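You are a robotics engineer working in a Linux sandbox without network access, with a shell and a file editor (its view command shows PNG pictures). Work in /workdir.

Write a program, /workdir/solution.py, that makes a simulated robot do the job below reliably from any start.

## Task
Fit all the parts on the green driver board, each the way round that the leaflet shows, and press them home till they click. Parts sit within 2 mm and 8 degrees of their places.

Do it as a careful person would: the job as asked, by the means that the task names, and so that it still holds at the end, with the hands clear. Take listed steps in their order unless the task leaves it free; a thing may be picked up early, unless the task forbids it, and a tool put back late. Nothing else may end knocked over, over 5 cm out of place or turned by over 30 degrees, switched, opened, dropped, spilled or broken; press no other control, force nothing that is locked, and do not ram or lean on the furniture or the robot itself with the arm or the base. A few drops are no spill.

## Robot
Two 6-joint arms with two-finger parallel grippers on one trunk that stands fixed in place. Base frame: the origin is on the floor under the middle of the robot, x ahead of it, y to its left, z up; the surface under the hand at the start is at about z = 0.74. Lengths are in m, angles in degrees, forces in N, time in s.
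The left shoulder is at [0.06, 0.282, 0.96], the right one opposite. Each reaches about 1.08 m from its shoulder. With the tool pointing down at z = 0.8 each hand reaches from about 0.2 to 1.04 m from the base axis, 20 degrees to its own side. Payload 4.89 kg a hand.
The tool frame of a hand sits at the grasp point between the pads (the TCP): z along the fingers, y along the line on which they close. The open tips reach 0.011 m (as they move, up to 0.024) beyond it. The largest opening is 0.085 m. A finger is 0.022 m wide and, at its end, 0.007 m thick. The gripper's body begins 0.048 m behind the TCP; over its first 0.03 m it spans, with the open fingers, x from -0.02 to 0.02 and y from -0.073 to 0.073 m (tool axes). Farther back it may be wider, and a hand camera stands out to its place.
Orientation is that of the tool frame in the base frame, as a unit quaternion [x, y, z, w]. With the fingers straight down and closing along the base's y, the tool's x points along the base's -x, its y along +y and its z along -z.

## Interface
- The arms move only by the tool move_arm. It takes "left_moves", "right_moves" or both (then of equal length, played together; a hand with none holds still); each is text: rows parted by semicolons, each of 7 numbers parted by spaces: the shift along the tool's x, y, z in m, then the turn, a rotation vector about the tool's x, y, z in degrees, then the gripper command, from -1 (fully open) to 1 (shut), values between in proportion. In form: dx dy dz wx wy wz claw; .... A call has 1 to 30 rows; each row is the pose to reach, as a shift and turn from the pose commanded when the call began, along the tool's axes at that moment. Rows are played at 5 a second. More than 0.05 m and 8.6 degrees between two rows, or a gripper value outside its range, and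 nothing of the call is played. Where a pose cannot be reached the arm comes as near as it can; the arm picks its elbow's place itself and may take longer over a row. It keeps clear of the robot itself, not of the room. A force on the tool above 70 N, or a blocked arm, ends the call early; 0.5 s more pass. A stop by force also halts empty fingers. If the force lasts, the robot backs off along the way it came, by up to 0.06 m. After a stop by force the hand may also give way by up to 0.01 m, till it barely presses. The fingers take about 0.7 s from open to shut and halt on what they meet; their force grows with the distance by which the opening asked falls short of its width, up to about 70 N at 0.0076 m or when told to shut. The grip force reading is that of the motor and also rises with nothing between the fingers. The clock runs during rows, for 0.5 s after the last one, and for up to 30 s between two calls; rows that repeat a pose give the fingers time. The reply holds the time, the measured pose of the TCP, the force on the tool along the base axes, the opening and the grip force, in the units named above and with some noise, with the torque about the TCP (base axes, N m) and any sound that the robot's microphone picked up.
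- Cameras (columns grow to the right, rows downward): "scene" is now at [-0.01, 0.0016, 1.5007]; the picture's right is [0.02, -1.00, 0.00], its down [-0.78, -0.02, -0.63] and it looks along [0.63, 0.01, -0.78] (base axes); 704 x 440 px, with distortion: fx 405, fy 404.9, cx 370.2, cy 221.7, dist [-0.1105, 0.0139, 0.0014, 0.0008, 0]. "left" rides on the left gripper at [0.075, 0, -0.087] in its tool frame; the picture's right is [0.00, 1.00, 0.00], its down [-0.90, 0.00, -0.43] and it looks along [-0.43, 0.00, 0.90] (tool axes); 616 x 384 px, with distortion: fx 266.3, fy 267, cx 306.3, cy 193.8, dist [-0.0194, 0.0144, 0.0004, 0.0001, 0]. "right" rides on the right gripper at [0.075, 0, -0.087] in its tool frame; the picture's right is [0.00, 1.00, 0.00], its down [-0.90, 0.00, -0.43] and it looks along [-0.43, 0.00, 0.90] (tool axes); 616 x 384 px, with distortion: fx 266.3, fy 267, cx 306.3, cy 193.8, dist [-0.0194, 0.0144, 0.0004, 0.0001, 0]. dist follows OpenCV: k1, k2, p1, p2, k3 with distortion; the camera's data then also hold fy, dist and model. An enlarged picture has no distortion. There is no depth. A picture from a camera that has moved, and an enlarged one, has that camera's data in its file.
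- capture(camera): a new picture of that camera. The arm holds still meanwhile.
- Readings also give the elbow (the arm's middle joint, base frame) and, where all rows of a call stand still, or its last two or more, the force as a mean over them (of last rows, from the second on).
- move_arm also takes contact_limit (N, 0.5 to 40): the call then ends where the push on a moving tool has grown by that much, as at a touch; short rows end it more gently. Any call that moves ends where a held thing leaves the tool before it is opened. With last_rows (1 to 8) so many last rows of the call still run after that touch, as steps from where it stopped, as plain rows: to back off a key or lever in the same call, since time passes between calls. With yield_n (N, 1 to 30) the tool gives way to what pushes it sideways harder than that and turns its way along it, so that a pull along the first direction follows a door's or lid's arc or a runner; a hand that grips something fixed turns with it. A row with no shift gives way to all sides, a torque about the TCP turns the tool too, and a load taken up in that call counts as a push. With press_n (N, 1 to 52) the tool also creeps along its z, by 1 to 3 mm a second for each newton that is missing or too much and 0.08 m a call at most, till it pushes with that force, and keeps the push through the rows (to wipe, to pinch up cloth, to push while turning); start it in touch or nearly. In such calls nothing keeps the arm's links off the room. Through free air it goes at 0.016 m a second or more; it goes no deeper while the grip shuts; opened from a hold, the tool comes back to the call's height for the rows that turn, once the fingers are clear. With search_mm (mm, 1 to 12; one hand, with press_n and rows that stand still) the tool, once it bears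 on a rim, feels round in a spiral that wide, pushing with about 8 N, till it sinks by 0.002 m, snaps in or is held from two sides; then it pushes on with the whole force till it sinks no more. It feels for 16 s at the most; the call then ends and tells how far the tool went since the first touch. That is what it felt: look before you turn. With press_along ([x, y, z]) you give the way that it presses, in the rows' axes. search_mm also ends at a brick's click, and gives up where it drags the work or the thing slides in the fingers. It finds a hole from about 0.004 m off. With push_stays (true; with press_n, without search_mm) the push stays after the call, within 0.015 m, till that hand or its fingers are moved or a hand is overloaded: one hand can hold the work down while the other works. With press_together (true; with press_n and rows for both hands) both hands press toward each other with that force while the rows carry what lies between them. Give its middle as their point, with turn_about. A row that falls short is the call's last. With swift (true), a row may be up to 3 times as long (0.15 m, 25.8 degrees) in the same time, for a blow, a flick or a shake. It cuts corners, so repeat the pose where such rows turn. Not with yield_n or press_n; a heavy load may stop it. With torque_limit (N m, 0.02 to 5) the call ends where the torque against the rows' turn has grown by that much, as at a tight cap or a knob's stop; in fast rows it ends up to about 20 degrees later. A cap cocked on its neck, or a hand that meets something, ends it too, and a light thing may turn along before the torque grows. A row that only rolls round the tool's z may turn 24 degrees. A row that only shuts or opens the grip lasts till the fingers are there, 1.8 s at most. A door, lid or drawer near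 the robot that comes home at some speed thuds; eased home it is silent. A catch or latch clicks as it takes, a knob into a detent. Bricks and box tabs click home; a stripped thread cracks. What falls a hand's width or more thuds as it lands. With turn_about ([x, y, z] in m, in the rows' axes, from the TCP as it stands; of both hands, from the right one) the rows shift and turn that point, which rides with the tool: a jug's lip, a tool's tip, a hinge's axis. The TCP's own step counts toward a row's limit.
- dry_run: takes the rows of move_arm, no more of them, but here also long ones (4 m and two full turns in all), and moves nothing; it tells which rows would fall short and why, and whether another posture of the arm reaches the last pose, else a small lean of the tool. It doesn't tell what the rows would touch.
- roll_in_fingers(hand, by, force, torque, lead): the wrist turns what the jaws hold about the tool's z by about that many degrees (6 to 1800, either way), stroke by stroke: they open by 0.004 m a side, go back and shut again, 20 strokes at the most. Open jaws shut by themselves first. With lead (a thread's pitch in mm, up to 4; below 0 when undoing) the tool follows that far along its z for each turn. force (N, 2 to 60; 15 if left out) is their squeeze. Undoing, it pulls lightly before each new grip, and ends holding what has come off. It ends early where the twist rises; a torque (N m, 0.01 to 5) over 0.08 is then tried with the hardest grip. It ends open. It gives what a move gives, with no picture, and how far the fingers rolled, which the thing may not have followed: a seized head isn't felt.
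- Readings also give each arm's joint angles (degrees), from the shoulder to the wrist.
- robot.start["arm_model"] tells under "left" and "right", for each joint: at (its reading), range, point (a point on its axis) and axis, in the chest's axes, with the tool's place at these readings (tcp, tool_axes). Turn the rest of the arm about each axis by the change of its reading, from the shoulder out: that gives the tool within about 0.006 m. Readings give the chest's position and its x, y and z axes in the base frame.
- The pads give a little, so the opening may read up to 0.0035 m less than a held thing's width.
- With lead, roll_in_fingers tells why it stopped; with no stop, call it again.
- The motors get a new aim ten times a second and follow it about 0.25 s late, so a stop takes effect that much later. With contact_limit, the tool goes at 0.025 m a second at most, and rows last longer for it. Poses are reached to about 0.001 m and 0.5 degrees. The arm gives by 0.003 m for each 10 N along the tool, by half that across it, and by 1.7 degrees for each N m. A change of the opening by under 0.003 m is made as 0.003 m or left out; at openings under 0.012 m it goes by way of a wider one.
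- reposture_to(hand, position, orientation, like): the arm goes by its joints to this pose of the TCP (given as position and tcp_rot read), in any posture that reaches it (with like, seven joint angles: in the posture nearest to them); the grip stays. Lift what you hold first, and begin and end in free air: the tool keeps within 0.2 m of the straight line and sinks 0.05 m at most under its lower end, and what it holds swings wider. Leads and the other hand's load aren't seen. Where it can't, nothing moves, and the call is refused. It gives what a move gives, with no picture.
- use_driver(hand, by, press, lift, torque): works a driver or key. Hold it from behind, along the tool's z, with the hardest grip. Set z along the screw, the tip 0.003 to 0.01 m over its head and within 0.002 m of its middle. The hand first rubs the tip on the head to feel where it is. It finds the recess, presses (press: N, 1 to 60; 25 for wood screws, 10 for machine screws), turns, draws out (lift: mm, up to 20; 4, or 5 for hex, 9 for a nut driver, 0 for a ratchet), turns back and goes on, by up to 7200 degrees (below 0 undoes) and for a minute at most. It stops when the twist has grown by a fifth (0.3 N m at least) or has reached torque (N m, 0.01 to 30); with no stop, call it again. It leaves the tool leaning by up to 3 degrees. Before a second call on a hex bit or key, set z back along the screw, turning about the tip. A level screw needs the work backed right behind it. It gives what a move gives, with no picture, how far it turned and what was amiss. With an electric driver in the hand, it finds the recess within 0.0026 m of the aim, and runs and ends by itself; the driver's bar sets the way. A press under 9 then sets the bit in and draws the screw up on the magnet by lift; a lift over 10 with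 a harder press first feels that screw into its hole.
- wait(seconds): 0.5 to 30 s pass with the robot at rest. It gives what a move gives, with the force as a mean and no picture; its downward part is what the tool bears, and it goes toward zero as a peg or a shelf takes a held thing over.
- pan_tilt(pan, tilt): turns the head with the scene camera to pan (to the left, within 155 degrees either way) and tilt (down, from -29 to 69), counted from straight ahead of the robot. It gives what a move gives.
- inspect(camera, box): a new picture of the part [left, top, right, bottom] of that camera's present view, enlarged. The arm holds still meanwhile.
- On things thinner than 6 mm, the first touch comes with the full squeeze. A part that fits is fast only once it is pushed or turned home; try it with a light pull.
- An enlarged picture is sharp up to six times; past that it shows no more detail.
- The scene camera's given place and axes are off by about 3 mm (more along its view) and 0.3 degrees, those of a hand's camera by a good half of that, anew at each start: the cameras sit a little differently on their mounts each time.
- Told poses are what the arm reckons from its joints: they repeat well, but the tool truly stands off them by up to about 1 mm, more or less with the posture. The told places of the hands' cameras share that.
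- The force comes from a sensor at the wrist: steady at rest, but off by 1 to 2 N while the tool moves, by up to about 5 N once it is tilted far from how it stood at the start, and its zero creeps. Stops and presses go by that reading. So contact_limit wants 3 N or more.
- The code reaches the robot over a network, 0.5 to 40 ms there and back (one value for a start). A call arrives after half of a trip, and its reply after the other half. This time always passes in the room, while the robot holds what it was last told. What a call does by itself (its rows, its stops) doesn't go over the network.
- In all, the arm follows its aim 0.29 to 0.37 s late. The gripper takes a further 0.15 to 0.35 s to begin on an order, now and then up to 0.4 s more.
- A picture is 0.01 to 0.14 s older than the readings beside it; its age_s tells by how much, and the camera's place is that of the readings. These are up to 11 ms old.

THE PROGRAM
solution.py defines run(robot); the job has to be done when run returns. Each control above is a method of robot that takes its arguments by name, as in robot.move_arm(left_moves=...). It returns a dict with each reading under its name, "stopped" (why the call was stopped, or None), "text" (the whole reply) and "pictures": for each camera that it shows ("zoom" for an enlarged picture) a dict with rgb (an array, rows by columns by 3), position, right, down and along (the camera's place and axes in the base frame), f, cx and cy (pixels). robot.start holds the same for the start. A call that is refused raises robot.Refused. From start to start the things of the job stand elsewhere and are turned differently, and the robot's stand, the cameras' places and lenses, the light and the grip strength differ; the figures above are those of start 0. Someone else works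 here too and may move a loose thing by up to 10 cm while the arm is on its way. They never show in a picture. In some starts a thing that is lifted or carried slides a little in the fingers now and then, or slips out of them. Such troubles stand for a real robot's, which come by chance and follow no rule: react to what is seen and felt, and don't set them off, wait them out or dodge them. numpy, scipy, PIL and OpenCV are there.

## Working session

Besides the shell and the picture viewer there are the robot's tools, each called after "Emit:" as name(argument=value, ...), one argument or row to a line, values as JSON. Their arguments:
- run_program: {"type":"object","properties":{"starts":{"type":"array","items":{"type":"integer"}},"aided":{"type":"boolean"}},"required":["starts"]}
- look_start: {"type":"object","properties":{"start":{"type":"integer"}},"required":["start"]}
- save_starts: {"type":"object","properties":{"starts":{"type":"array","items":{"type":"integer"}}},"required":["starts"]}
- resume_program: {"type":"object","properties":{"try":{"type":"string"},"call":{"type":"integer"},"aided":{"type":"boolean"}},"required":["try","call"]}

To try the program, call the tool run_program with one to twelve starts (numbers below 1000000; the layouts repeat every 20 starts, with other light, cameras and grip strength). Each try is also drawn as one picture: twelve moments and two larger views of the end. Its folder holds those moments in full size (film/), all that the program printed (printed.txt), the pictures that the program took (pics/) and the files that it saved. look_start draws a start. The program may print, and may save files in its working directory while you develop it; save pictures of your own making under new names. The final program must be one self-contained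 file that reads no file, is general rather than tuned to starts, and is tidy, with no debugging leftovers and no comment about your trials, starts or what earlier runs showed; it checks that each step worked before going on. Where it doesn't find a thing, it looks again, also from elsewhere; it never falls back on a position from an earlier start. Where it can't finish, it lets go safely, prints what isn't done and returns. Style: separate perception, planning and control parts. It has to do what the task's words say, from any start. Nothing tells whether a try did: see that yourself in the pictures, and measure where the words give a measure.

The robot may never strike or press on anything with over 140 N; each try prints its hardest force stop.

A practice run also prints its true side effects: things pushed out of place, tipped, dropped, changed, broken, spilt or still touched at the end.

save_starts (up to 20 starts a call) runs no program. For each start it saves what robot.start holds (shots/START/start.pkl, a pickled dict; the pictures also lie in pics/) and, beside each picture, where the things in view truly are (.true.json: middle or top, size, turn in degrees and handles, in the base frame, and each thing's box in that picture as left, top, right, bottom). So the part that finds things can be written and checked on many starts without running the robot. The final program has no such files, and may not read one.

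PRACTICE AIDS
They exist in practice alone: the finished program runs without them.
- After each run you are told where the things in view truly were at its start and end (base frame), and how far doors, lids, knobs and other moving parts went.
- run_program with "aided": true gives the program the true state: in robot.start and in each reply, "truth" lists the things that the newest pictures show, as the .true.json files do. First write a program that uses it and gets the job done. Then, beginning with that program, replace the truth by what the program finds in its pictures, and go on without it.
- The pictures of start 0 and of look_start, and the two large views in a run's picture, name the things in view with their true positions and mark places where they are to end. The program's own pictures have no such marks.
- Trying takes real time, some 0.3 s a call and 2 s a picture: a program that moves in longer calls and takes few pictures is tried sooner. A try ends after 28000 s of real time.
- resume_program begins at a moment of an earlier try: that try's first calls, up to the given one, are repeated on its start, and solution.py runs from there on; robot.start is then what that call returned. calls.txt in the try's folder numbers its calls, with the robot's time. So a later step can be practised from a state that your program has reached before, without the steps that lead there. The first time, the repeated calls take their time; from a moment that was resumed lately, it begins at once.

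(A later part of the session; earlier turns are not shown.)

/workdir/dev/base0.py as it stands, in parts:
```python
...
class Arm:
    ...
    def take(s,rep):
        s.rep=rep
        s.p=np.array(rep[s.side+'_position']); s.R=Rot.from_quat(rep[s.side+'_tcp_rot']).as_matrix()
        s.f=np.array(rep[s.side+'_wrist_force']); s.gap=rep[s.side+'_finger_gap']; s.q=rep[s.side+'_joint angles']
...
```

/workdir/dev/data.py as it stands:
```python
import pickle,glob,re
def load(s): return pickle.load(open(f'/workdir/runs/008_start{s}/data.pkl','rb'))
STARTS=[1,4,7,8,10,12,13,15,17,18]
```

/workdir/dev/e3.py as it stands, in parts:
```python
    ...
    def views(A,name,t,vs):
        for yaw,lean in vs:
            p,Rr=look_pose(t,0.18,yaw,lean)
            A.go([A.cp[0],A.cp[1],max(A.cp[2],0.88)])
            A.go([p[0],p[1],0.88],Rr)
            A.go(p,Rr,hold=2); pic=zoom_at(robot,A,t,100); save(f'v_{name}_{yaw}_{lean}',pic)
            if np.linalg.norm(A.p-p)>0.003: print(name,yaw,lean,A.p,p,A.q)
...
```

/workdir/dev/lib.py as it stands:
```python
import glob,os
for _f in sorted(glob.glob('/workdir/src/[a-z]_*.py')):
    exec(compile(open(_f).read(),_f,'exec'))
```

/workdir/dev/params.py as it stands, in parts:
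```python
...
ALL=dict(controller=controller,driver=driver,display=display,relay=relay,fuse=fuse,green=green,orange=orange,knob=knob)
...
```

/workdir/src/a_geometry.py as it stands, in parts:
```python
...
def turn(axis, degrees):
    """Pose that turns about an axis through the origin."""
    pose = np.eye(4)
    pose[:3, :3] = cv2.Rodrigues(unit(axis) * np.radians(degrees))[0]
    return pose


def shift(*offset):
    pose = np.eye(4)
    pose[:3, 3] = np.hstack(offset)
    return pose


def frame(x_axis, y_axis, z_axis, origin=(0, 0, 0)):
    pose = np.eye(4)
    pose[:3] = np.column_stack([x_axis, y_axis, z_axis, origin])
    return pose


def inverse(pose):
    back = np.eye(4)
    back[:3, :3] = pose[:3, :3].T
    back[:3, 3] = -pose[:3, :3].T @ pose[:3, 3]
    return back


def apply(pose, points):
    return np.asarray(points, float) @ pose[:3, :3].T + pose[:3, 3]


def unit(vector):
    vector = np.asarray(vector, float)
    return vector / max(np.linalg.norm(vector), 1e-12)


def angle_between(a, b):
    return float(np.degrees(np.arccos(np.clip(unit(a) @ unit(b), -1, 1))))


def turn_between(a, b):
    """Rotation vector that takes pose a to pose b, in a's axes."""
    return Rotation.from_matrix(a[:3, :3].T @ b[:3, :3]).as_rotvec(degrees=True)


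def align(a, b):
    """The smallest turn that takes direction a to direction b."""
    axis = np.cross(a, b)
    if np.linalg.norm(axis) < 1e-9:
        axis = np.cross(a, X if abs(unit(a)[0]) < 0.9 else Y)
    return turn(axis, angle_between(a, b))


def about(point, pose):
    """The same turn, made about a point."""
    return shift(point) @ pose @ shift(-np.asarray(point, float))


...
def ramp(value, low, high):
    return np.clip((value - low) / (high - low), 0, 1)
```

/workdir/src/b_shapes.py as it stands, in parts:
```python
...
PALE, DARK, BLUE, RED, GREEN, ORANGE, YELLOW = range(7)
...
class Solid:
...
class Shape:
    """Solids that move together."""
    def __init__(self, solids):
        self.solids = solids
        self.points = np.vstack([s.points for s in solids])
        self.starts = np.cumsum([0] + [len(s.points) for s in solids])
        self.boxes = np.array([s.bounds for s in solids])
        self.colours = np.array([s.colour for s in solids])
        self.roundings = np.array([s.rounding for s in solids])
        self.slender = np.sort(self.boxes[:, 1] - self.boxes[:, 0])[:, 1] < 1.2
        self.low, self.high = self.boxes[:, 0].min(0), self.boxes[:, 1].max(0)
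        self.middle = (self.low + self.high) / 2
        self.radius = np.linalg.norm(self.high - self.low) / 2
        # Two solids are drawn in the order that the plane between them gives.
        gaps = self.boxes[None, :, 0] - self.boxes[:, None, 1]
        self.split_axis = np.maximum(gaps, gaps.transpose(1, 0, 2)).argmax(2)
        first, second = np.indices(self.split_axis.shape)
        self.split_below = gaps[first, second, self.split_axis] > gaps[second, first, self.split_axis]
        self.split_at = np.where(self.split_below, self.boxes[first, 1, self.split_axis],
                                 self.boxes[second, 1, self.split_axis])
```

View /workdir/tmp/a.png

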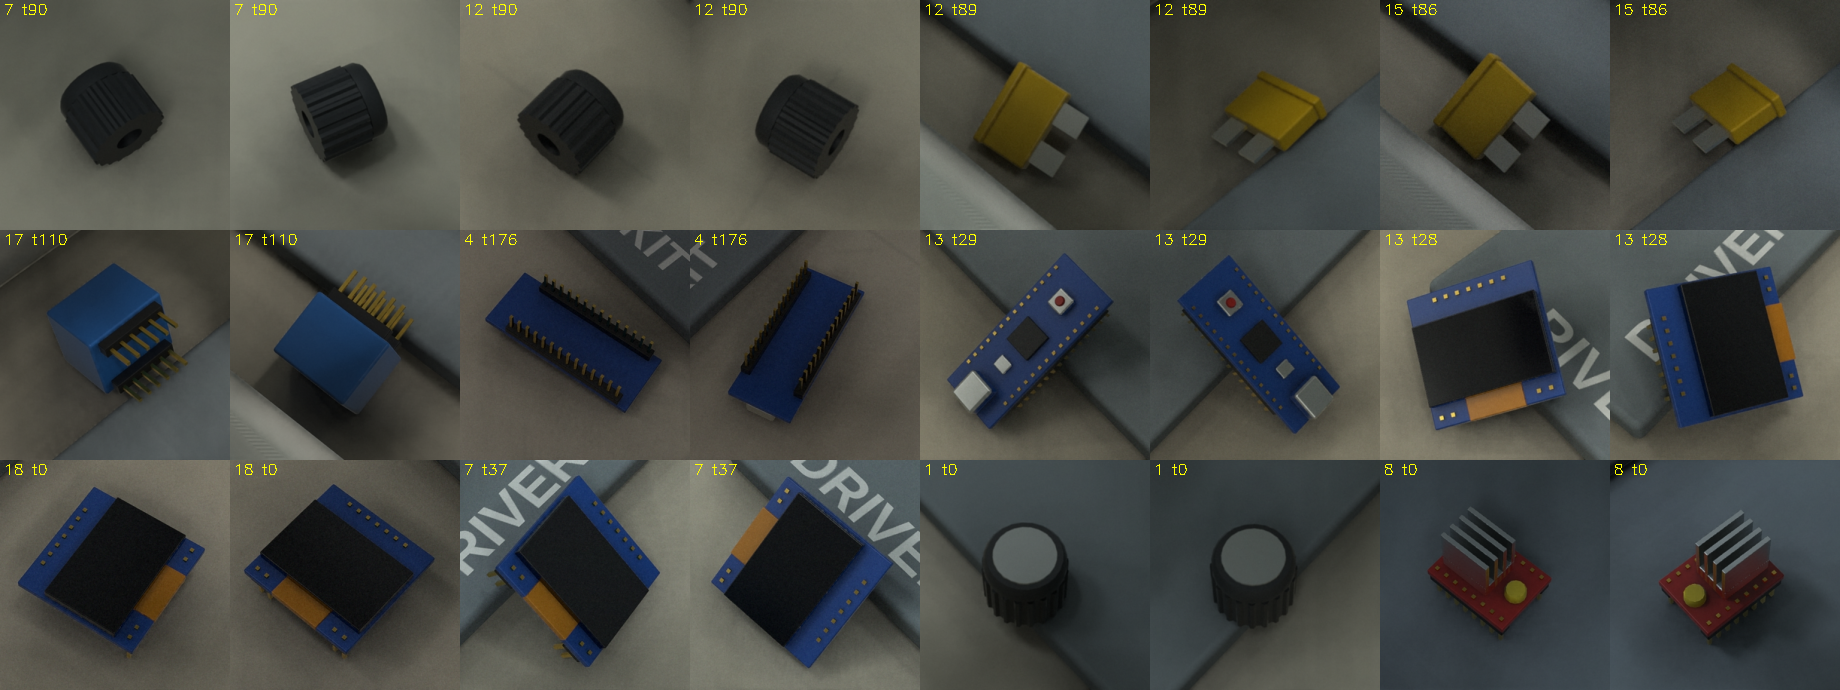

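```bash
cd /workdir/src && cat > d_vision.py <<'EOF'


# ======================================================================================
# Perception: fitting known shapes to pictures
# ======================================================================================

HUES = {BLUE: (196, 240), RED: (-18, 11), GREEN: (105, 160), ORANGE: (14, 35), YELLOW: (38, 64)}


def colour_maps(rgb):
    """For each colour, how well each pixel matches it (0 to 1)."""
    hue, _, value = cv2.split(cv2.cvtColor(rgb, cv2.COLOR_RGB2HSV))
    saturation = (value - rgb.min(2)) / (value + 8)
    maps = np.zeros((7,) + value.shape, np.float32)
    for colour, (low, high) in HUES.items():
        off = np.abs((hue - (low + high) / 2 + 180) % 360 - 180) - (high - low) / 2
        least = 0.33 if colour in (ORANGE, YELLOW) else 0.22
        maps[colour] = ramp(off, 9, 0) * ramp(saturation, least, least + 0.14)
    plain = 1 - maps.max(0)
    maps[DARK] = plain * ramp(value / np.percentile(value, 65), 0.7, 0.45)
    maps[PALE] = plain - maps[DARK]
    return maps


class Layer:
    """A picture at one resolution, with its pinhole camera."""

    def __init__(self, rgb, camera, f, centre):
        self.rgb, self.camera, self.f, self.centre = rgb, camera, f, np.asarray(centre, float)
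        self.size = np.array(rgb.shape[1::-1])
        self._maps = None
        self._reduced = {1: self}

    @property
    def maps(self):
        if self._maps is None:
            self._maps = colour_maps(self.rgb)
        return self._maps

    def reduced(self, factor):
        if factor not in self._reduced:
            width, height = self.size // factor
            rgb = cv2.resize(self.rgb[:height * factor, :width * factor], (width, height), interpolation=cv2.INTER_AREA)
            self._reduced[factor] = Layer(rgb, self.camera, self.f / factor, (self.centre + 0.5) / factor - 0.5)
        return self._reduced[factor]

    def at_grain(self, grain, point):
        """The layer whose pixels are about grain mm wide at a point."""
        return self.reduced(max(1, round(grain / self.grain(point))))

    def grain(self, point):
        return np.linalg.norm(point - self.camera[:3, 3]) / self.f

    def project(self, points):
        local = apply(inverse(self.camera), points)
        return local[..., :2] / np.maximum(local[..., 2:], 1) * self.f + self.centre

    def ray(self, pixel):
        return unit(self.camera[:3, :3] @ np.append((pixel - self.centre) / self.f, 1))

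    def on_level(self, pixel, height):
        ray = self.ray(pixel)
        return self.camera[:3, 3] + ray * (height - self.camera[2, 3]) / ray[2]

    def shows(self, pixels, border=0):
        return np.all((pixels >= border) & (pixels <= self.size - 1 - border), axis=-1)


def draw(shape, pose, layer, size=None, corner=(0, 0)):
    """Picture of which solid shows where (-1 for none), and each solid's outline as point numbers."""
    pixels = (layer.project(apply(pose, shape.points)) - corner).astype(np.float32)
    eye = apply(inverse(pose), layer.camera[:3, 3])
    behind = (eye[shape.split_axis] > shape.split_at) == shape.split_below
    width, height = layer.size if size is None else size
    canvas = np.full((height, width), -1, np.int16)
    fixed = np.round(pixels * 16).astype(np.int32)
    low, high = (bound.reduceat(pixels, shape.starts[:-1]) for bound in (np.minimum, np.maximum))
    shown = np.all((high >= 0) & (low < (width, height)), axis=1)
    overlap = np.all((low[:, None] < high[None]) & (low[None] < high[:, None]), axis=2)
    behind &= overlap & shown
    np.fill_diagonal(behind, False)
    outlines = {}
    scale = 1 / layer.grain(apply(pose, shape.middle))
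    while shown.any():
        covered = behind[shown].sum(0)
        for index in np.flatnonzero(shown & (covered == covered[shown].min())):
            first, last = shape.starts[index:index + 2]
            outline = first + cv2.convexHull(pixels[first:last], returnPoints=False)[:, 0]
            cv2.fillConvexPoly(canvas, fixed[outline], int(index), shift=4)
            border = round(2 * shape.roundings[index] * scale - 1)
            if border > 1:
                cv2.polylines(canvas, [fixed[outline]], True, int(index), border, shift=4)
            outlines[index] = outline
            shown[index] = False
    return canvas, outlines


def sample(image, pixels):
    pixels = pixels.astype(np.float32)
    return cv2.remap(image, pixels[..., 0], pixels[..., 1], cv2.INTER_LINEAR, borderMode=cv2.BORDER_REPLICATE)


@dataclass
class Edges:
    """Points on a shape's visible outlines, and how far along its normal the picture shows each."""
    points: np.ndarray
    normals: np.ndarray
    offsets: np.ndarray
    strengths: np.ndarray
    solids: np.ndarray


def outline_points(shape, pose, layer, fine):
    """Visible outline points: places, pixels, outward normals, their solids and the colours outside."""
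    canvas, outlines = draw(shape, pose, layer)
    sides = [(a, b, index) for index, outline in outlines.items() if fine or not shape.slender[index]
             for a, b in zip(outline, np.roll(outline, -1))]
    if not sides:
        return None
    first, second, solids = np.array(sides).T
    corners = apply(pose, shape.points)
    corner_pixels = layer.project(corners)
    along = corner_pixels[second] - corner_pixels[first]
    lengths = np.linalg.norm(along, axis=1)
    counts = np.round(lengths / np.where(shape.slender[solids], 20, 5 if fine else 2.5) + 0.2).astype(int)
    side = np.repeat(np.arange(len(counts)), counts)
    share = ((np.arange(len(side)) - np.repeat(np.cumsum(counts) - counts, counts) + 0.5) / counts[side])[:, None]
    points = corners[first[side]] * (1 - share) + corners[second[side]] * share
    normals = along[side][:, ::-1] * (1, -1) / lengths[side, None]
    solids = solids[side]
    depths = apply(inverse(layer.camera), points)[:, 2]
    pixels = layer.project(points) + normals * (shape.roundings[solids] * layer.f / depths)[:, None]
    inside, outside = (canvas[tuple(np.clip(np.round(pixels + step * normals), 0, layer.size - 1).astype(int).T[::-1])]
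                       for step in (-1.5, 2))
    beyond = np.where(outside < 0, -1, shape.colours[outside])
    keep = layer.shows(pixels, 3) & (inside == solids) & (beyond != shape.colours[solids])
    return (points[keep], pixels[keep], normals[keep], solids[keep], beyond[keep]) if keep.any() else None


def find_edges(shape, pose, layer, reach, fine):
    """Look along each outline normal, up to reach pixels, for the edge that the shape predicts there."""
    found = outline_points(shape, pose, layer, fine)
    if found is None:
        return None
    points, pixels, normals, solids, beyond = found
    width = 2
    steps = np.arange(-reach - width, reach + width) + 0.5
    lines = pixels[:, None] + steps[None, :, None] * normals[:, None]

    def two_sides(profile):
        sums = np.cumsum(np.insert(profile, 0, 0, axis=1), axis=1) / width
        means = sums[:, width:] - sums[:, :-width]
        return means[:, :-width], means[:, width:]

    inner, outer = two_sides(sample(layer.rgb, lines))
    contrast = np.linalg.norm(inner - outer, axis=2) / ((inner + outer).mean(2) + 20)
    own, other = np.zeros((2,) + lines.shape[:2], np.float32)
    for colour in np.unique(np.append(shape.colours[solids], beyond[beyond >= 0])):
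        profile = sample(layer.maps[colour], lines)
        own[shape.colours[solids] == colour] = profile[shape.colours[solids] == colour]
        other[beyond == colour] = profile[beyond == colour]
    (own_in, own_out), (other_in, other_out) = two_sides(own), two_sides(other)
    fitting = 0.15 + 0.35 * own_in + 0.5 * np.clip(own_in - own_out + other_out - other_in, -1, 1)
    response = np.tanh(2 * contrast) * np.maximum(fitting, 0)
    places = np.arange(-reach, reach + 1)
    best = np.clip((response * np.exp(-0.7 * (places / reach) ** 2)).argmax(1), 1, 2 * reach - 1)
    rows = np.arange(len(best))
    before, peak, after = (contrast[rows, best + i] for i in (-1, 0, 1))
    fraction = np.clip(0.5 * (after - before) / np.maximum(2 * peak - before - after, 1e-6), -1, 1)
    return Edges(points, normals, places[best] + fraction, response[rows, best], solids)


def edge_slopes(edges, layer, pivot):
    """How each edge's offset (mm) answers to a shift and to a turn (radians) of the shape about a pivot."""
    local = apply(inverse(layer.camera), edges.points)
    lean = -(edges.normals * local[:, :2]).sum(1) / local[:, 2]
    slopes = np.column_stack([edges.normals, lean]) @ layer.camera[:3, :3].T
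    return np.hstack([slopes, np.cross(edges.points - pivot, slopes)]), edges.offsets * local[:, 2] / layer.f


WIDE_FIT = ((0.7, 7, 4), (0.35, 5, 3), (0.12, 5, 3))
NEAR_FIT = ((0.35, 7, 3), (0.12, 5, 3))


def fit_pose(shape, pose, views, stages=WIDE_FIT, slack=(20, 20, 20, 40, 40, 40), pivot=None):
    """Move a pose till the shape's outlines lie on the pictures' edges.

    Stages are (pixel size in mm, reach in pixels, rounds).  Slack is how far the given pose may
    be off along and about the base axes.
    """
    local_pivot = shape.middle if pivot is None else apply(inverse(pose), pivot)
    stiffness = np.diag(1 / np.square(np.array(slack) * ([1] * 3 + [np.pi / 180] * 3)))
    moved = np.zeros(6)
    for grain, reach, rounds in stages:
        for _ in range(rounds):
            centre = apply(pose, local_pivot)
            slopes, offsets, weights = [], [], []
            for view in views:
                layer = view.at_grain(grain, centre)
                edges = find_edges(shape, pose, layer, reach, fine=grain < 0.3)
                if edges is not None:
                    slope, offset = edge_slopes(edges, layer, centre)
                    slopes.append(slope), offsets.append(offset), weights.append(edges.strengths)
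            if not slopes:
                return pose
            slopes, offsets, weights = np.vstack(slopes), np.hstack(offsets), np.hstack(weights)
            step = np.zeros(6)
            for spread in grain * np.array([reach, reach / 2, 2, 1.5]):
                trust = weights / (1 + ((offsets - slopes @ step) / spread) ** 2) / (6 * grain) ** 2
                step = np.linalg.solve(slopes.T @ (slopes * trust[:, None]) + stiffness,
                                       slopes.T @ (offsets * trust) - stiffness @ moved)
            moved += step
            pose = shift(step[:3]) @ about(centre, turn(step[3:], np.degrees(np.linalg.norm(step[3:])))) @ pose
    return pose


def colour_gain(layer, colour):
    """What a pixel adds to a fit if the shape puts this colour there."""
    if colour == PALE:
        return 1.1 * layer.maps[PALE] - 1
    return (2 * layer.maps[colour] - 1) * (0.6 if colour == DARK else 1)


def rate_pose(shape, pose, views):
    """How well the pictures bear a pose out: (evidence to rank poses by, quality from 0 to 1)."""
    centre = apply(pose, shape.middle)
    evidence, quality = 0.0, []
    for view in views:
        layer = view.at_grain(0.2, centre)
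        grain = layer.grain(centre)
        canvas, _ = draw(shape, pose, layer)
        edges = find_edges(shape, pose, layer, 4, fine=True)
        if edges is None:
            return -np.inf, 0.0
        colours = np.where(canvas < 0, -1, shape.colours[canvas])
        support = np.exp(-(edges.offsets * grain / max(0.3, 1.3 * grain)) ** 2) * ramp(edges.strengths, 0.03, 0.15)
        evidence += grain ** 2 * sum(colour_gain(layer, c)[colours == c].sum() for c in np.unique(shape.colours))
        evidence += 5 * grain * (support - 0.4).sum()
        match = sum(layer.maps[c][colours == c].sum() for c in np.unique(shape.colours)) / (colours >= 0).sum()
        quality.append(support.mean() * ramp(match, 0.2, 0.6))
    return evidence / len(views), float(np.mean(quality))


def meeting_point(origins, rays):
    """The point nearest to some rays, and its distance from them."""
    flats = [np.eye(3) - np.outer(ray, ray) for ray in rays]
    point = np.linalg.solve(sum(flats), sum(flat @ origin for flat, origin in zip(flats, origins)))
    return point, max(np.linalg.norm(flat @ (point - origin)) for flat, origin in zip(flats, origins))


def match_attitudes(shape, attitudes, views, guess, reach):
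    """Slide the shape's picture, in each attitude, to where it fits best: [(score, pose)], best first."""
    colours = np.unique(shape.colours)
    windows = []
    for view in views:
        layer = view.at_grain(0.65, guess)
        half, play = (int(np.ceil(length / layer.grain(guess))) for length in (shape.radius + 1, reach))
        pixel = layer.project(guess)
        corner = np.round(pixel).astype(int) - half
        move = np.float32([[1, 0, play - corner[0]], [0, 1, play - corner[1]]])
        gains = cv2.warpAffine(np.dstack([colour_gain(layer, c) for c in colours]), move, (2 * (half + play) + 1,) * 2)
        windows.append((layer, pixel, corner, half, play, gains))
    matches = []
    for attitude in attitudes:
        pose = shift(guess) @ attitude @ shift(-shape.middle)
        score, rays = 0.0, []
        for layer, pixel, corner, half, play, gains in windows:
            canvas, _ = draw(shape, pose, layer, (2 * half + 1,) * 2, corner)
            stencil = (np.where(canvas < 0, -1, shape.colours[canvas])[..., None] == colours).astype(np.float32)
            _, best, _, place = cv2.minMaxLoc(cv2.matchTemplate(gains, stencil, cv2.TM_CCORR))
            score += best * layer.grain(guess) ** 2 / len(views)
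            rays.append(layer.ray(pixel + np.array(place) - play))
        if len(views) > 1:
            middle, miss = meeting_point([view.camera[:3, 3] for view in views], rays)
        else:
            middle, miss = views[0].on_level(views[0].project(views[0].camera[:3, 3] + 100 * rays[0]), guess[2]), 0
        matches.append((score - 8 * miss, shift(middle - guess) @ pose))
    return sorted(matches, key=lambda match: -match[0])
EOF
cat > ../dev/util.py <<'EOF'
from lib import *
import json
def view_of(pic,fix=np.eye(4),bal=(1,1,1)):
    cam=frame(pic['right'],pic['down'],pic['along'],np.array(pic['position'])*1000)
    u,_,vt=np.linalg.svd(cam[:3,:3]); cam[:3,:3]=u@vt
    return Layer(cv2.GaussianBlur(pic['rgb'].astype(np.float32)*np.float32(bal),(0,0),0.7),cam@fix,pic['f'],(pic['cx']-OFF,pic['cy']-OFF))
OFF=0.0
def view_file(f,**k):
    pic=json.load(open(f[:-4]+'.json')); pic['rgb']=cv2.imread(f)[:,:,::-1]; return view_of(pic,**k)
def overlay(shape,pose,view,crop=None,size=None,txt='',gain=None):
    im=view.rgb[:,:,::-1]; im=np.clip(255*(im/max(np.percentile(im,99.5),100))**0.8,0,255).astype(np.uint8).copy()
    if pose is not None:
        o=outline_points(shape,pose,view,True)
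        if o is not None:
            for p in o[1]: cv2.circle(im,(int(p[0]*16),int(p[1]*16)),14,(255,0,255),-1,cv2.LINE_AA,4)
    if crop:
        c=view.project(apply(pose,shape.middle)) if pose is not None else view.size/2
        im=cv2.getRectSubPix(im,(crop,crop),(float(c[0]),float(c[1])))
    im=im[::-1,::-1].copy()
    if size: im=cv2.resize(im,(size,size*im.shape[0]//im.shape[1]),interpolation=cv2.INTER_AREA)
    cv2.putText(im,txt,(3,14),0,0.45,(0,255,255),1); return im
def sheet(ims,cols,out):
    ims=list(ims)
    while len(ims)%cols: ims.append(ims[0]*0)
    cv2.imwrite(out,np.vstack([np.hstack(ims[i:i+cols]) for i in range(0,len(ims),cols)]))
def atts(ups,n=24): return [turn(Z,a)@align(u,Z) for u in ups for a in np.arange(n)*360/n]
AX=[Z,-Z,X,-X,Y,-Y]
EOF
cd ../dev && cat > t1.py <<'EOF'
from util import *
from params import *
import time,pickle
P='/workdir/runs/005_start0/'
items=dict(controller=('ctrl',[502,258,755]),display=('disp',[484,167,746]),orange=('orange',[626,207,753]),relay=('relay',[696,218,756]),fuse=('fuse',[705,360,750]),driver=('red',[685,-128,755]),green=('green',[749,-125,754]))
ims=[];out={}
for k,(n,g) in items.items():
    sh=Shape(ALL[k](ALL[k].P)); g=np.array(g,float)
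    fs=sorted(glob.glob(P+f'v_{n}_*.png')); vs=[view_file(f) for f in fs]
    two=[v for v,f in zip(vs,fs) if '_25' in f or '_0_0' in f][:2]
    t=time.time(); m=match_attitudes(sh,atts(AX),two,g,10); t1=time.time()-t
    res=[]
    for sc,p in m[:5]:
        p=fit_pose(sh,p,two); res.append((*rate_pose(sh,p,two),sc,p))
    res.sort(key=lambda r:-r[0]); p=res[0][3]
    print(k,round(t1,2),round(time.time()-t,2),[np.round(r[:3],2).tolist() for r in res],apply(p,sh.middle).round(1),angle_between(p[:3,2],Z))
    out[k]=(p,fs)
    ims+=[overlay(sh,p,v,380,300,k) for v in two]
    ims+=[overlay(sh,fit_pose(sh,p,[vs[i]],slack=(1,1,1,1,1,1)),vs[i],380,300,k) for i in (0,)]
sheet(ims,6,'../tmp/a.png'); pickle.dump(out,open('../tmp/p0.pkl','wb'))
EOF
python3 t1.py
```

```text
controller 0.92 1.19 [[354.84, 0.43, 365.79], [354.53, 0.43, 104.93], [157.53, 0.36, 195.88], [111.27, 0.17, 76.59], [68.96, 0.25, 101.88]] [502.  258.1 752.4] 1.6813977402026212
display 0.77 1.03 [[301.67, 0.34, 360.87], [299.61, 0.33, 153.29], [297.73, 0.33, 145.29], [180.75, 0.42, 175.43], [130.3, 0.35, 146.63]] [484.5 167.4 744.8] 6.835607327093886
orange 0.43 0.62 [[225.13, 0.65, 183.64], [224.92, 0.66, 190.57], [216.57, 0.61, 187.93], [214.51, 0.58, 182.69], [175.39, 0.31, 176.12]] [625.8 207.4 754. ] 90.72568037017838
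relay 0.51 0.71 [[381.95, 0.71, 317.6], [381.95, 0.71, 317.6], [344.82, 0.73, 295.23], [344.82, 0.73, 295.23], [344.81, 0.73, 250.28]] [695.7 218.4 755.8] 94.25949277528922
fuse 0.29 0.47 [[248.8, 0.66, 219.26], [248.8, 0.66, 219.26], [248.38, 0.65, 182.01], [214.96, 0.47, 211.75], [214.96, 0.47, 211.75]] [704.5 360.5 749.7] 78.78006930114773
driver 0.68 0.93 [[85.74, 0.57, 1.25], [78.98, 0.55, 31.07], [10.91, 0.44, 9.71], [4.97, 0.43, -6.36], [-49.25, 0.35, 30.96]] [ 686.1 -128.   758. ] 107.20873138930405
green 0.42 0.61 [[261.54, 0.63, 204.06], [261.15, 0.63, 207.08], [207.39, 0.6, 185.37], [207.11, 0.59, 181.16], [166.96, 0.4, 169.33]] [ 748.9 -125.2  755.9] 94.59225781446882
```

View /workdir/tmp/a.png

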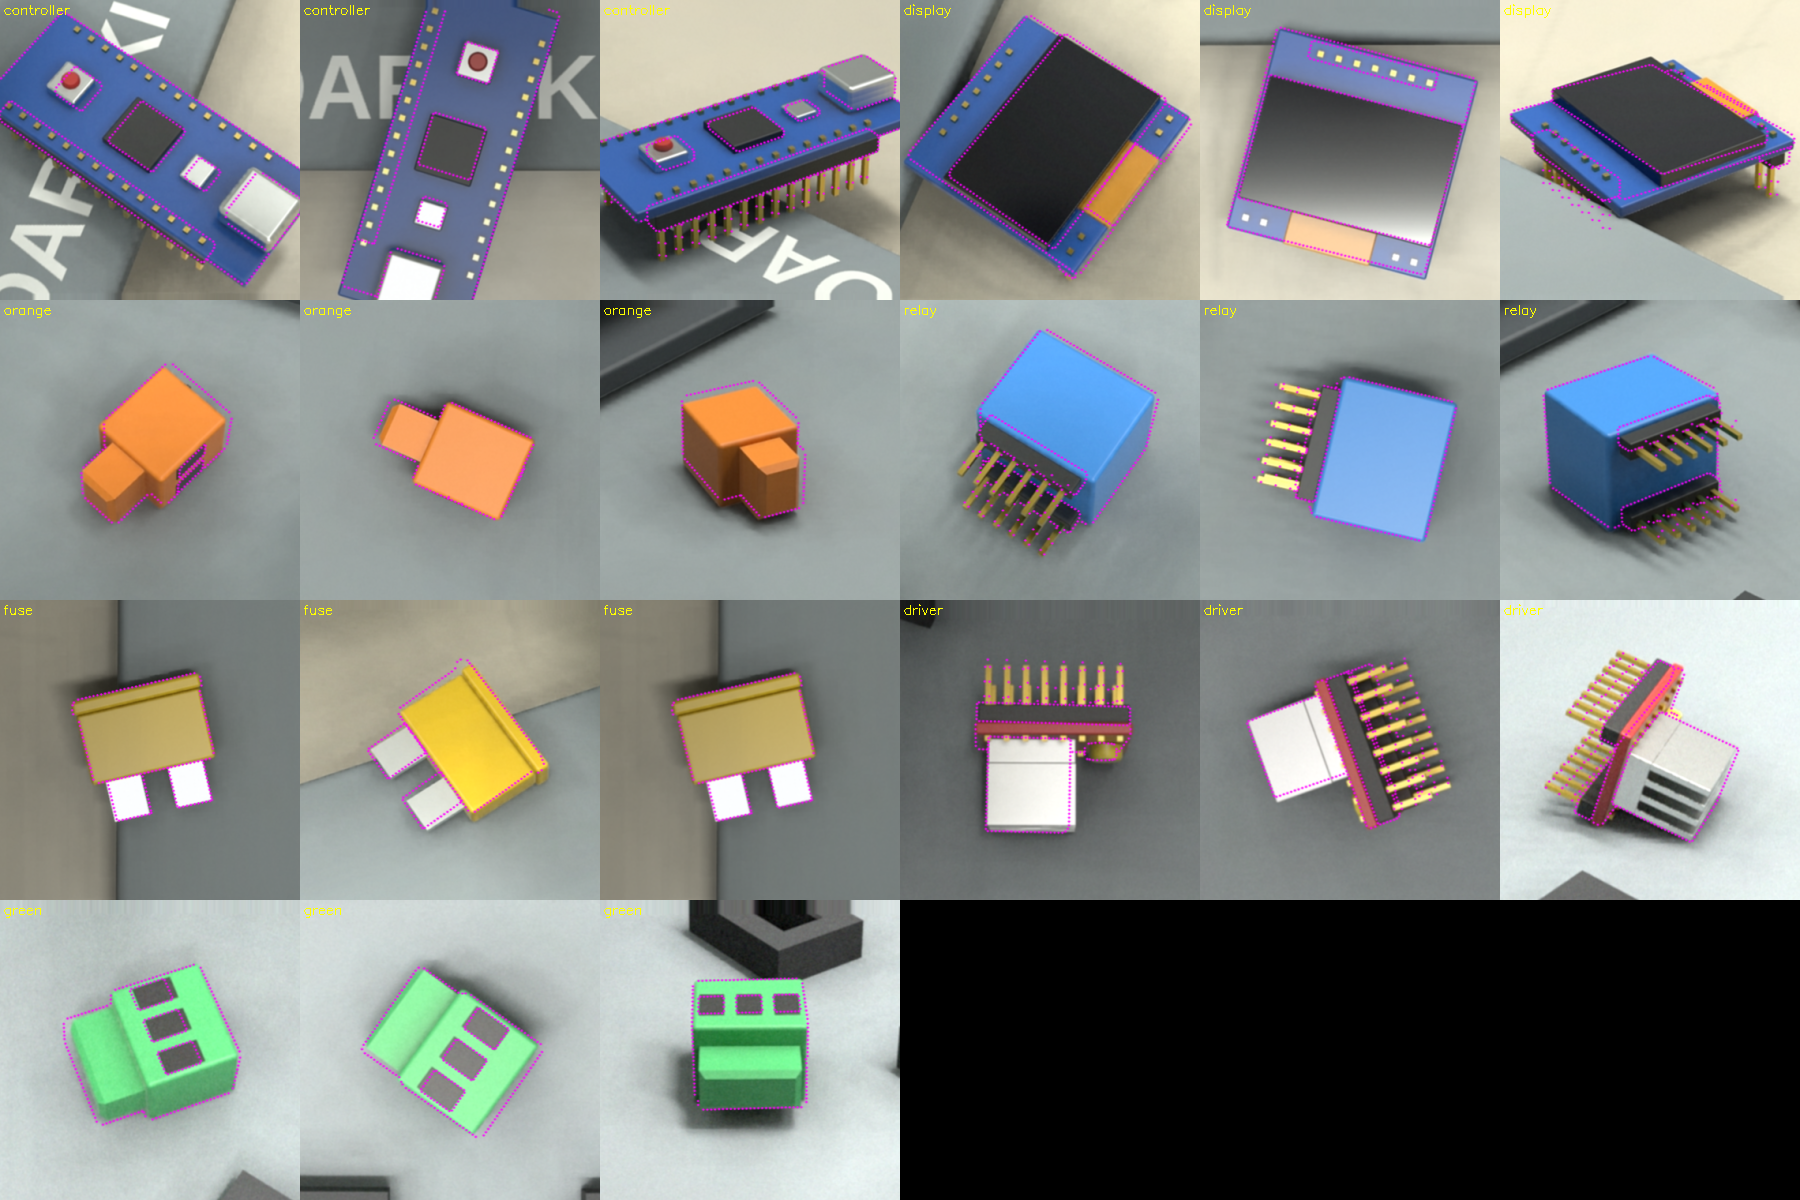

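```bash
cd /workdir/dev && python3 - <<'EOF'
s=open('../src/b_shapes.py').read()
s=s.replace("""        self.split_axis = np.maximum(gaps, gaps.transpose(1, 0, 2)).argmax(2)
""","""        apart = np.maximum(gaps, gaps.transpose(1, 0, 2))
        self.split_axis = np.where(apart[..., 2] > -0.01, 2, apart.argmax(2))
""")
open('../src/b_shapes.py','w').write(s)
EOF
cat >> params.py <<'EOF'
def pads(P,gap=85.1):
    r=P['r']; arc=[(P['hw']-r+r*np.cos(a),P['tip']-r+r*np.sin(a)) for a in np.linspace(0,np.pi/2,5)]+[(P['hw'],P['tip']-30)]
    return [Solid(np.array([(sx*x,s*(gap/2+P['y0']+y),z) for x,z in arc for sx in (-1,1) for y in (0,P['th'])]),DARK) for s in (-1,1)]
pads.P=dict(r=3.5,hw=11,tip=11,y0=0,th=7.5)
EOF
cat > fitp.py <<'EOF'
from util import *
def fit_params(build,P,free,obs,stages,slack=(1.5,1.5,1.5,.3,.3,.3),psig=1.0,verbose=True):
    """obs: list of dict(views=[..],pose=,prior=,kw=); each obs has own pose, pulled to prior"""
    P=dict(P); P0=dict(P); n=len(free)
    st=1/np.square(np.array(slack)*([1]*3+[np.pi/180]*3))
    for grain,reach in stages:
        N=n+6*len(obs); rows=[];rs=[];ws=[];pm=np.zeros(N);pw=np.zeros(N)
        pw[:n]=1/psig**2; pm[:n]=[P[k]-P0[k] for k in free]
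        cache={}
        for i,o in enumerate(obs):
            kw=o.get('kw',{}); key=str(kw)
            if key not in cache:
                sh=Shape(build(P,**kw)); inner=lambda so:np.array([[s.points.min(0),s.points.max(0)] for s in so])
                cache[key]=(sh,inner(sh.solids),[inner(build(dict(P,**{k:P[k]+0.01}),**kw)) for k in free])
            sh,b0,bs=cache[key]; pose=o['pose']; lp=o.get('pivot',sh.middle); c=apply(pose,lp)
            pw[n+6*i:n+6*i+6]=st
            pm[n+6*i:n+6*i+6]=np.r_[c-apply(o['prior'],lp),Rotation.from_matrix(pose[:3,:3]@o['prior'][:3,:3].T).as_rotvec()]
            for v in o['views']:
                L=v.at_grain(grain,apply(pose,sh.middle)); e=find_edges(sh,pose,L,reach,grain<0.3)
                if e is None: continue
                J,r=edge_slopes(e,L,c); q=apply(inverse(pose),e.points); b=b0[e.solids]; t=(q-b[:,0])/np.maximum(b[:,1]-b[:,0],1e-6)
                A=np.zeros((len(r),N),np.float32); A[:,n+6*i:n+6*i+6]=J
                for j,bb in enumerate(bs):
                    d=(bb[e.solids]-b)/0.01; A[:,j]=(((d[:,0]*(1-t)+d[:,1]*t)@pose[:3,:3].T)*J[:,:3]).sum(1)
                rows.append(A);rs.append(r);ws.append(e.strengths)
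        A=np.vstack(rows);r=np.hstack(rs);w=np.hstack(ws); x=np.zeros(N)
        for sp in grain*np.array([reach,reach/2,2,1.5]):
            tr=w/(1+((r-A@x)/sp)**2)/(3*grain)**2
            x=np.linalg.solve(A.T@(A*tr[:,None])+np.diag(pw),A.T@(r*tr)-pw*pm)
        for j,k in enumerate(free): P[k]+=x[j]
        for i,o in enumerate(obs):
            s=x[n+6*i:n+6*i+6]; c=apply(o['pose'],o.get('pivot',cache[str(o.get('kw',{}))][0].middle))
            o['pose']=shift(s[:3])@about(c,turn(s[3:],np.degrees(np.linalg.norm(s[3:]))))@o['pose']
    if verbose: print('med resid',np.median(np.abs(r)).round(3),{k:round(float(v),2) for k,v in P.items()})
    return P
EOF
cat > t2.py <<'EOF'
from fitp import *
from params import *
from data import *
obs=[]
for s in STARTS:
    d=load(s)
    for side in ('left','right'):
        es=[e for e in d['log'] if e['tag']=='fingers' and e['side']==side]
        tool=np.eye(4); tool[:3,:3]=es[0]['R']; tool[:3,3]=es[0]['p']*1000
        vs=[view_of(e['pic']) for e in es]
        for v in vs: v.camera=inverse(tool)@v.camera
        sh=Shape(pads(pads.P,es[0]['gap']*1000))
        p=fit_pose(sh,np.eye(4),vs,stages=((0.7,9,4),(0.35,5,3),(0.12,5,3)),slack=(2,2,2,.2,.2,.2),pivot=vs[0].camera[:3,3])
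        obs.append(dict(views=vs,pose=p,prior=np.eye(4),pivot=vs[0].camera[:3,3],kw=dict(gap=85.1),s=s,side=side,gap=es[0]['gap']))
P=dict(pads.P)
for r in (2,2.5,3,3.5,4,4.5):
    P['r']=r; P=fit_params(pads,P,['th','hw','y0'],obs,[(0.12,5)]*3,slack=(2,2,2,.2,.2,.2))
for o in obs: print(o['s'],o['side'],o['gap'],o['pivot'].round(1),(apply(o['pose'],o['pivot'])-o['pivot']).round(2),turn_between(np.eye(4),o['pose']).round(2))
D=np.array([np.r_[apply(o['pose'],o['pivot'])-o['pivot'],turn_between(np.eye(4),o['pose'])] for o in obs]); print(D.mean(0),D.std(0))
sh=Shape(pads(P))
sheet([overlay(sh,o['pose'],v) for o in obs[:3] for v in o['views']],3,'../tmp/a.png')
EOF
python3 t2.py
```

```text
/workdir/src/d_vision.py:49: RuntimeWarning: divide by zero encountered in scalar divide
  return self.reduced(max(1, round(grain / self.grain(point))))
Traceback (most recent call last):
  File "/workdir/dev/t2.py", line 13, in <module>
    p=fit_pose(sh,np.eye(4),vs,stages=((0.7,9,4),(0.35,5,3),(0.12,5,3)),slack=(2,2,2,.2,.2,.2),pivot=vs[0].camera[:3,3])
  File "/workdir/src/d_vision.py", line 199, in fit_pose
    layer = view.at_grain(grain, centre)
  File "/workdir/src/d_vision.py", line 49, in at_grain
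    return self.reduced(max(1, round(grain / self.grain(point))))
                               ~~~~~^^^^^^^^^^^^^^^^^^^^^^^^^^^
OverflowError: cannot convert float infinity to integer
```

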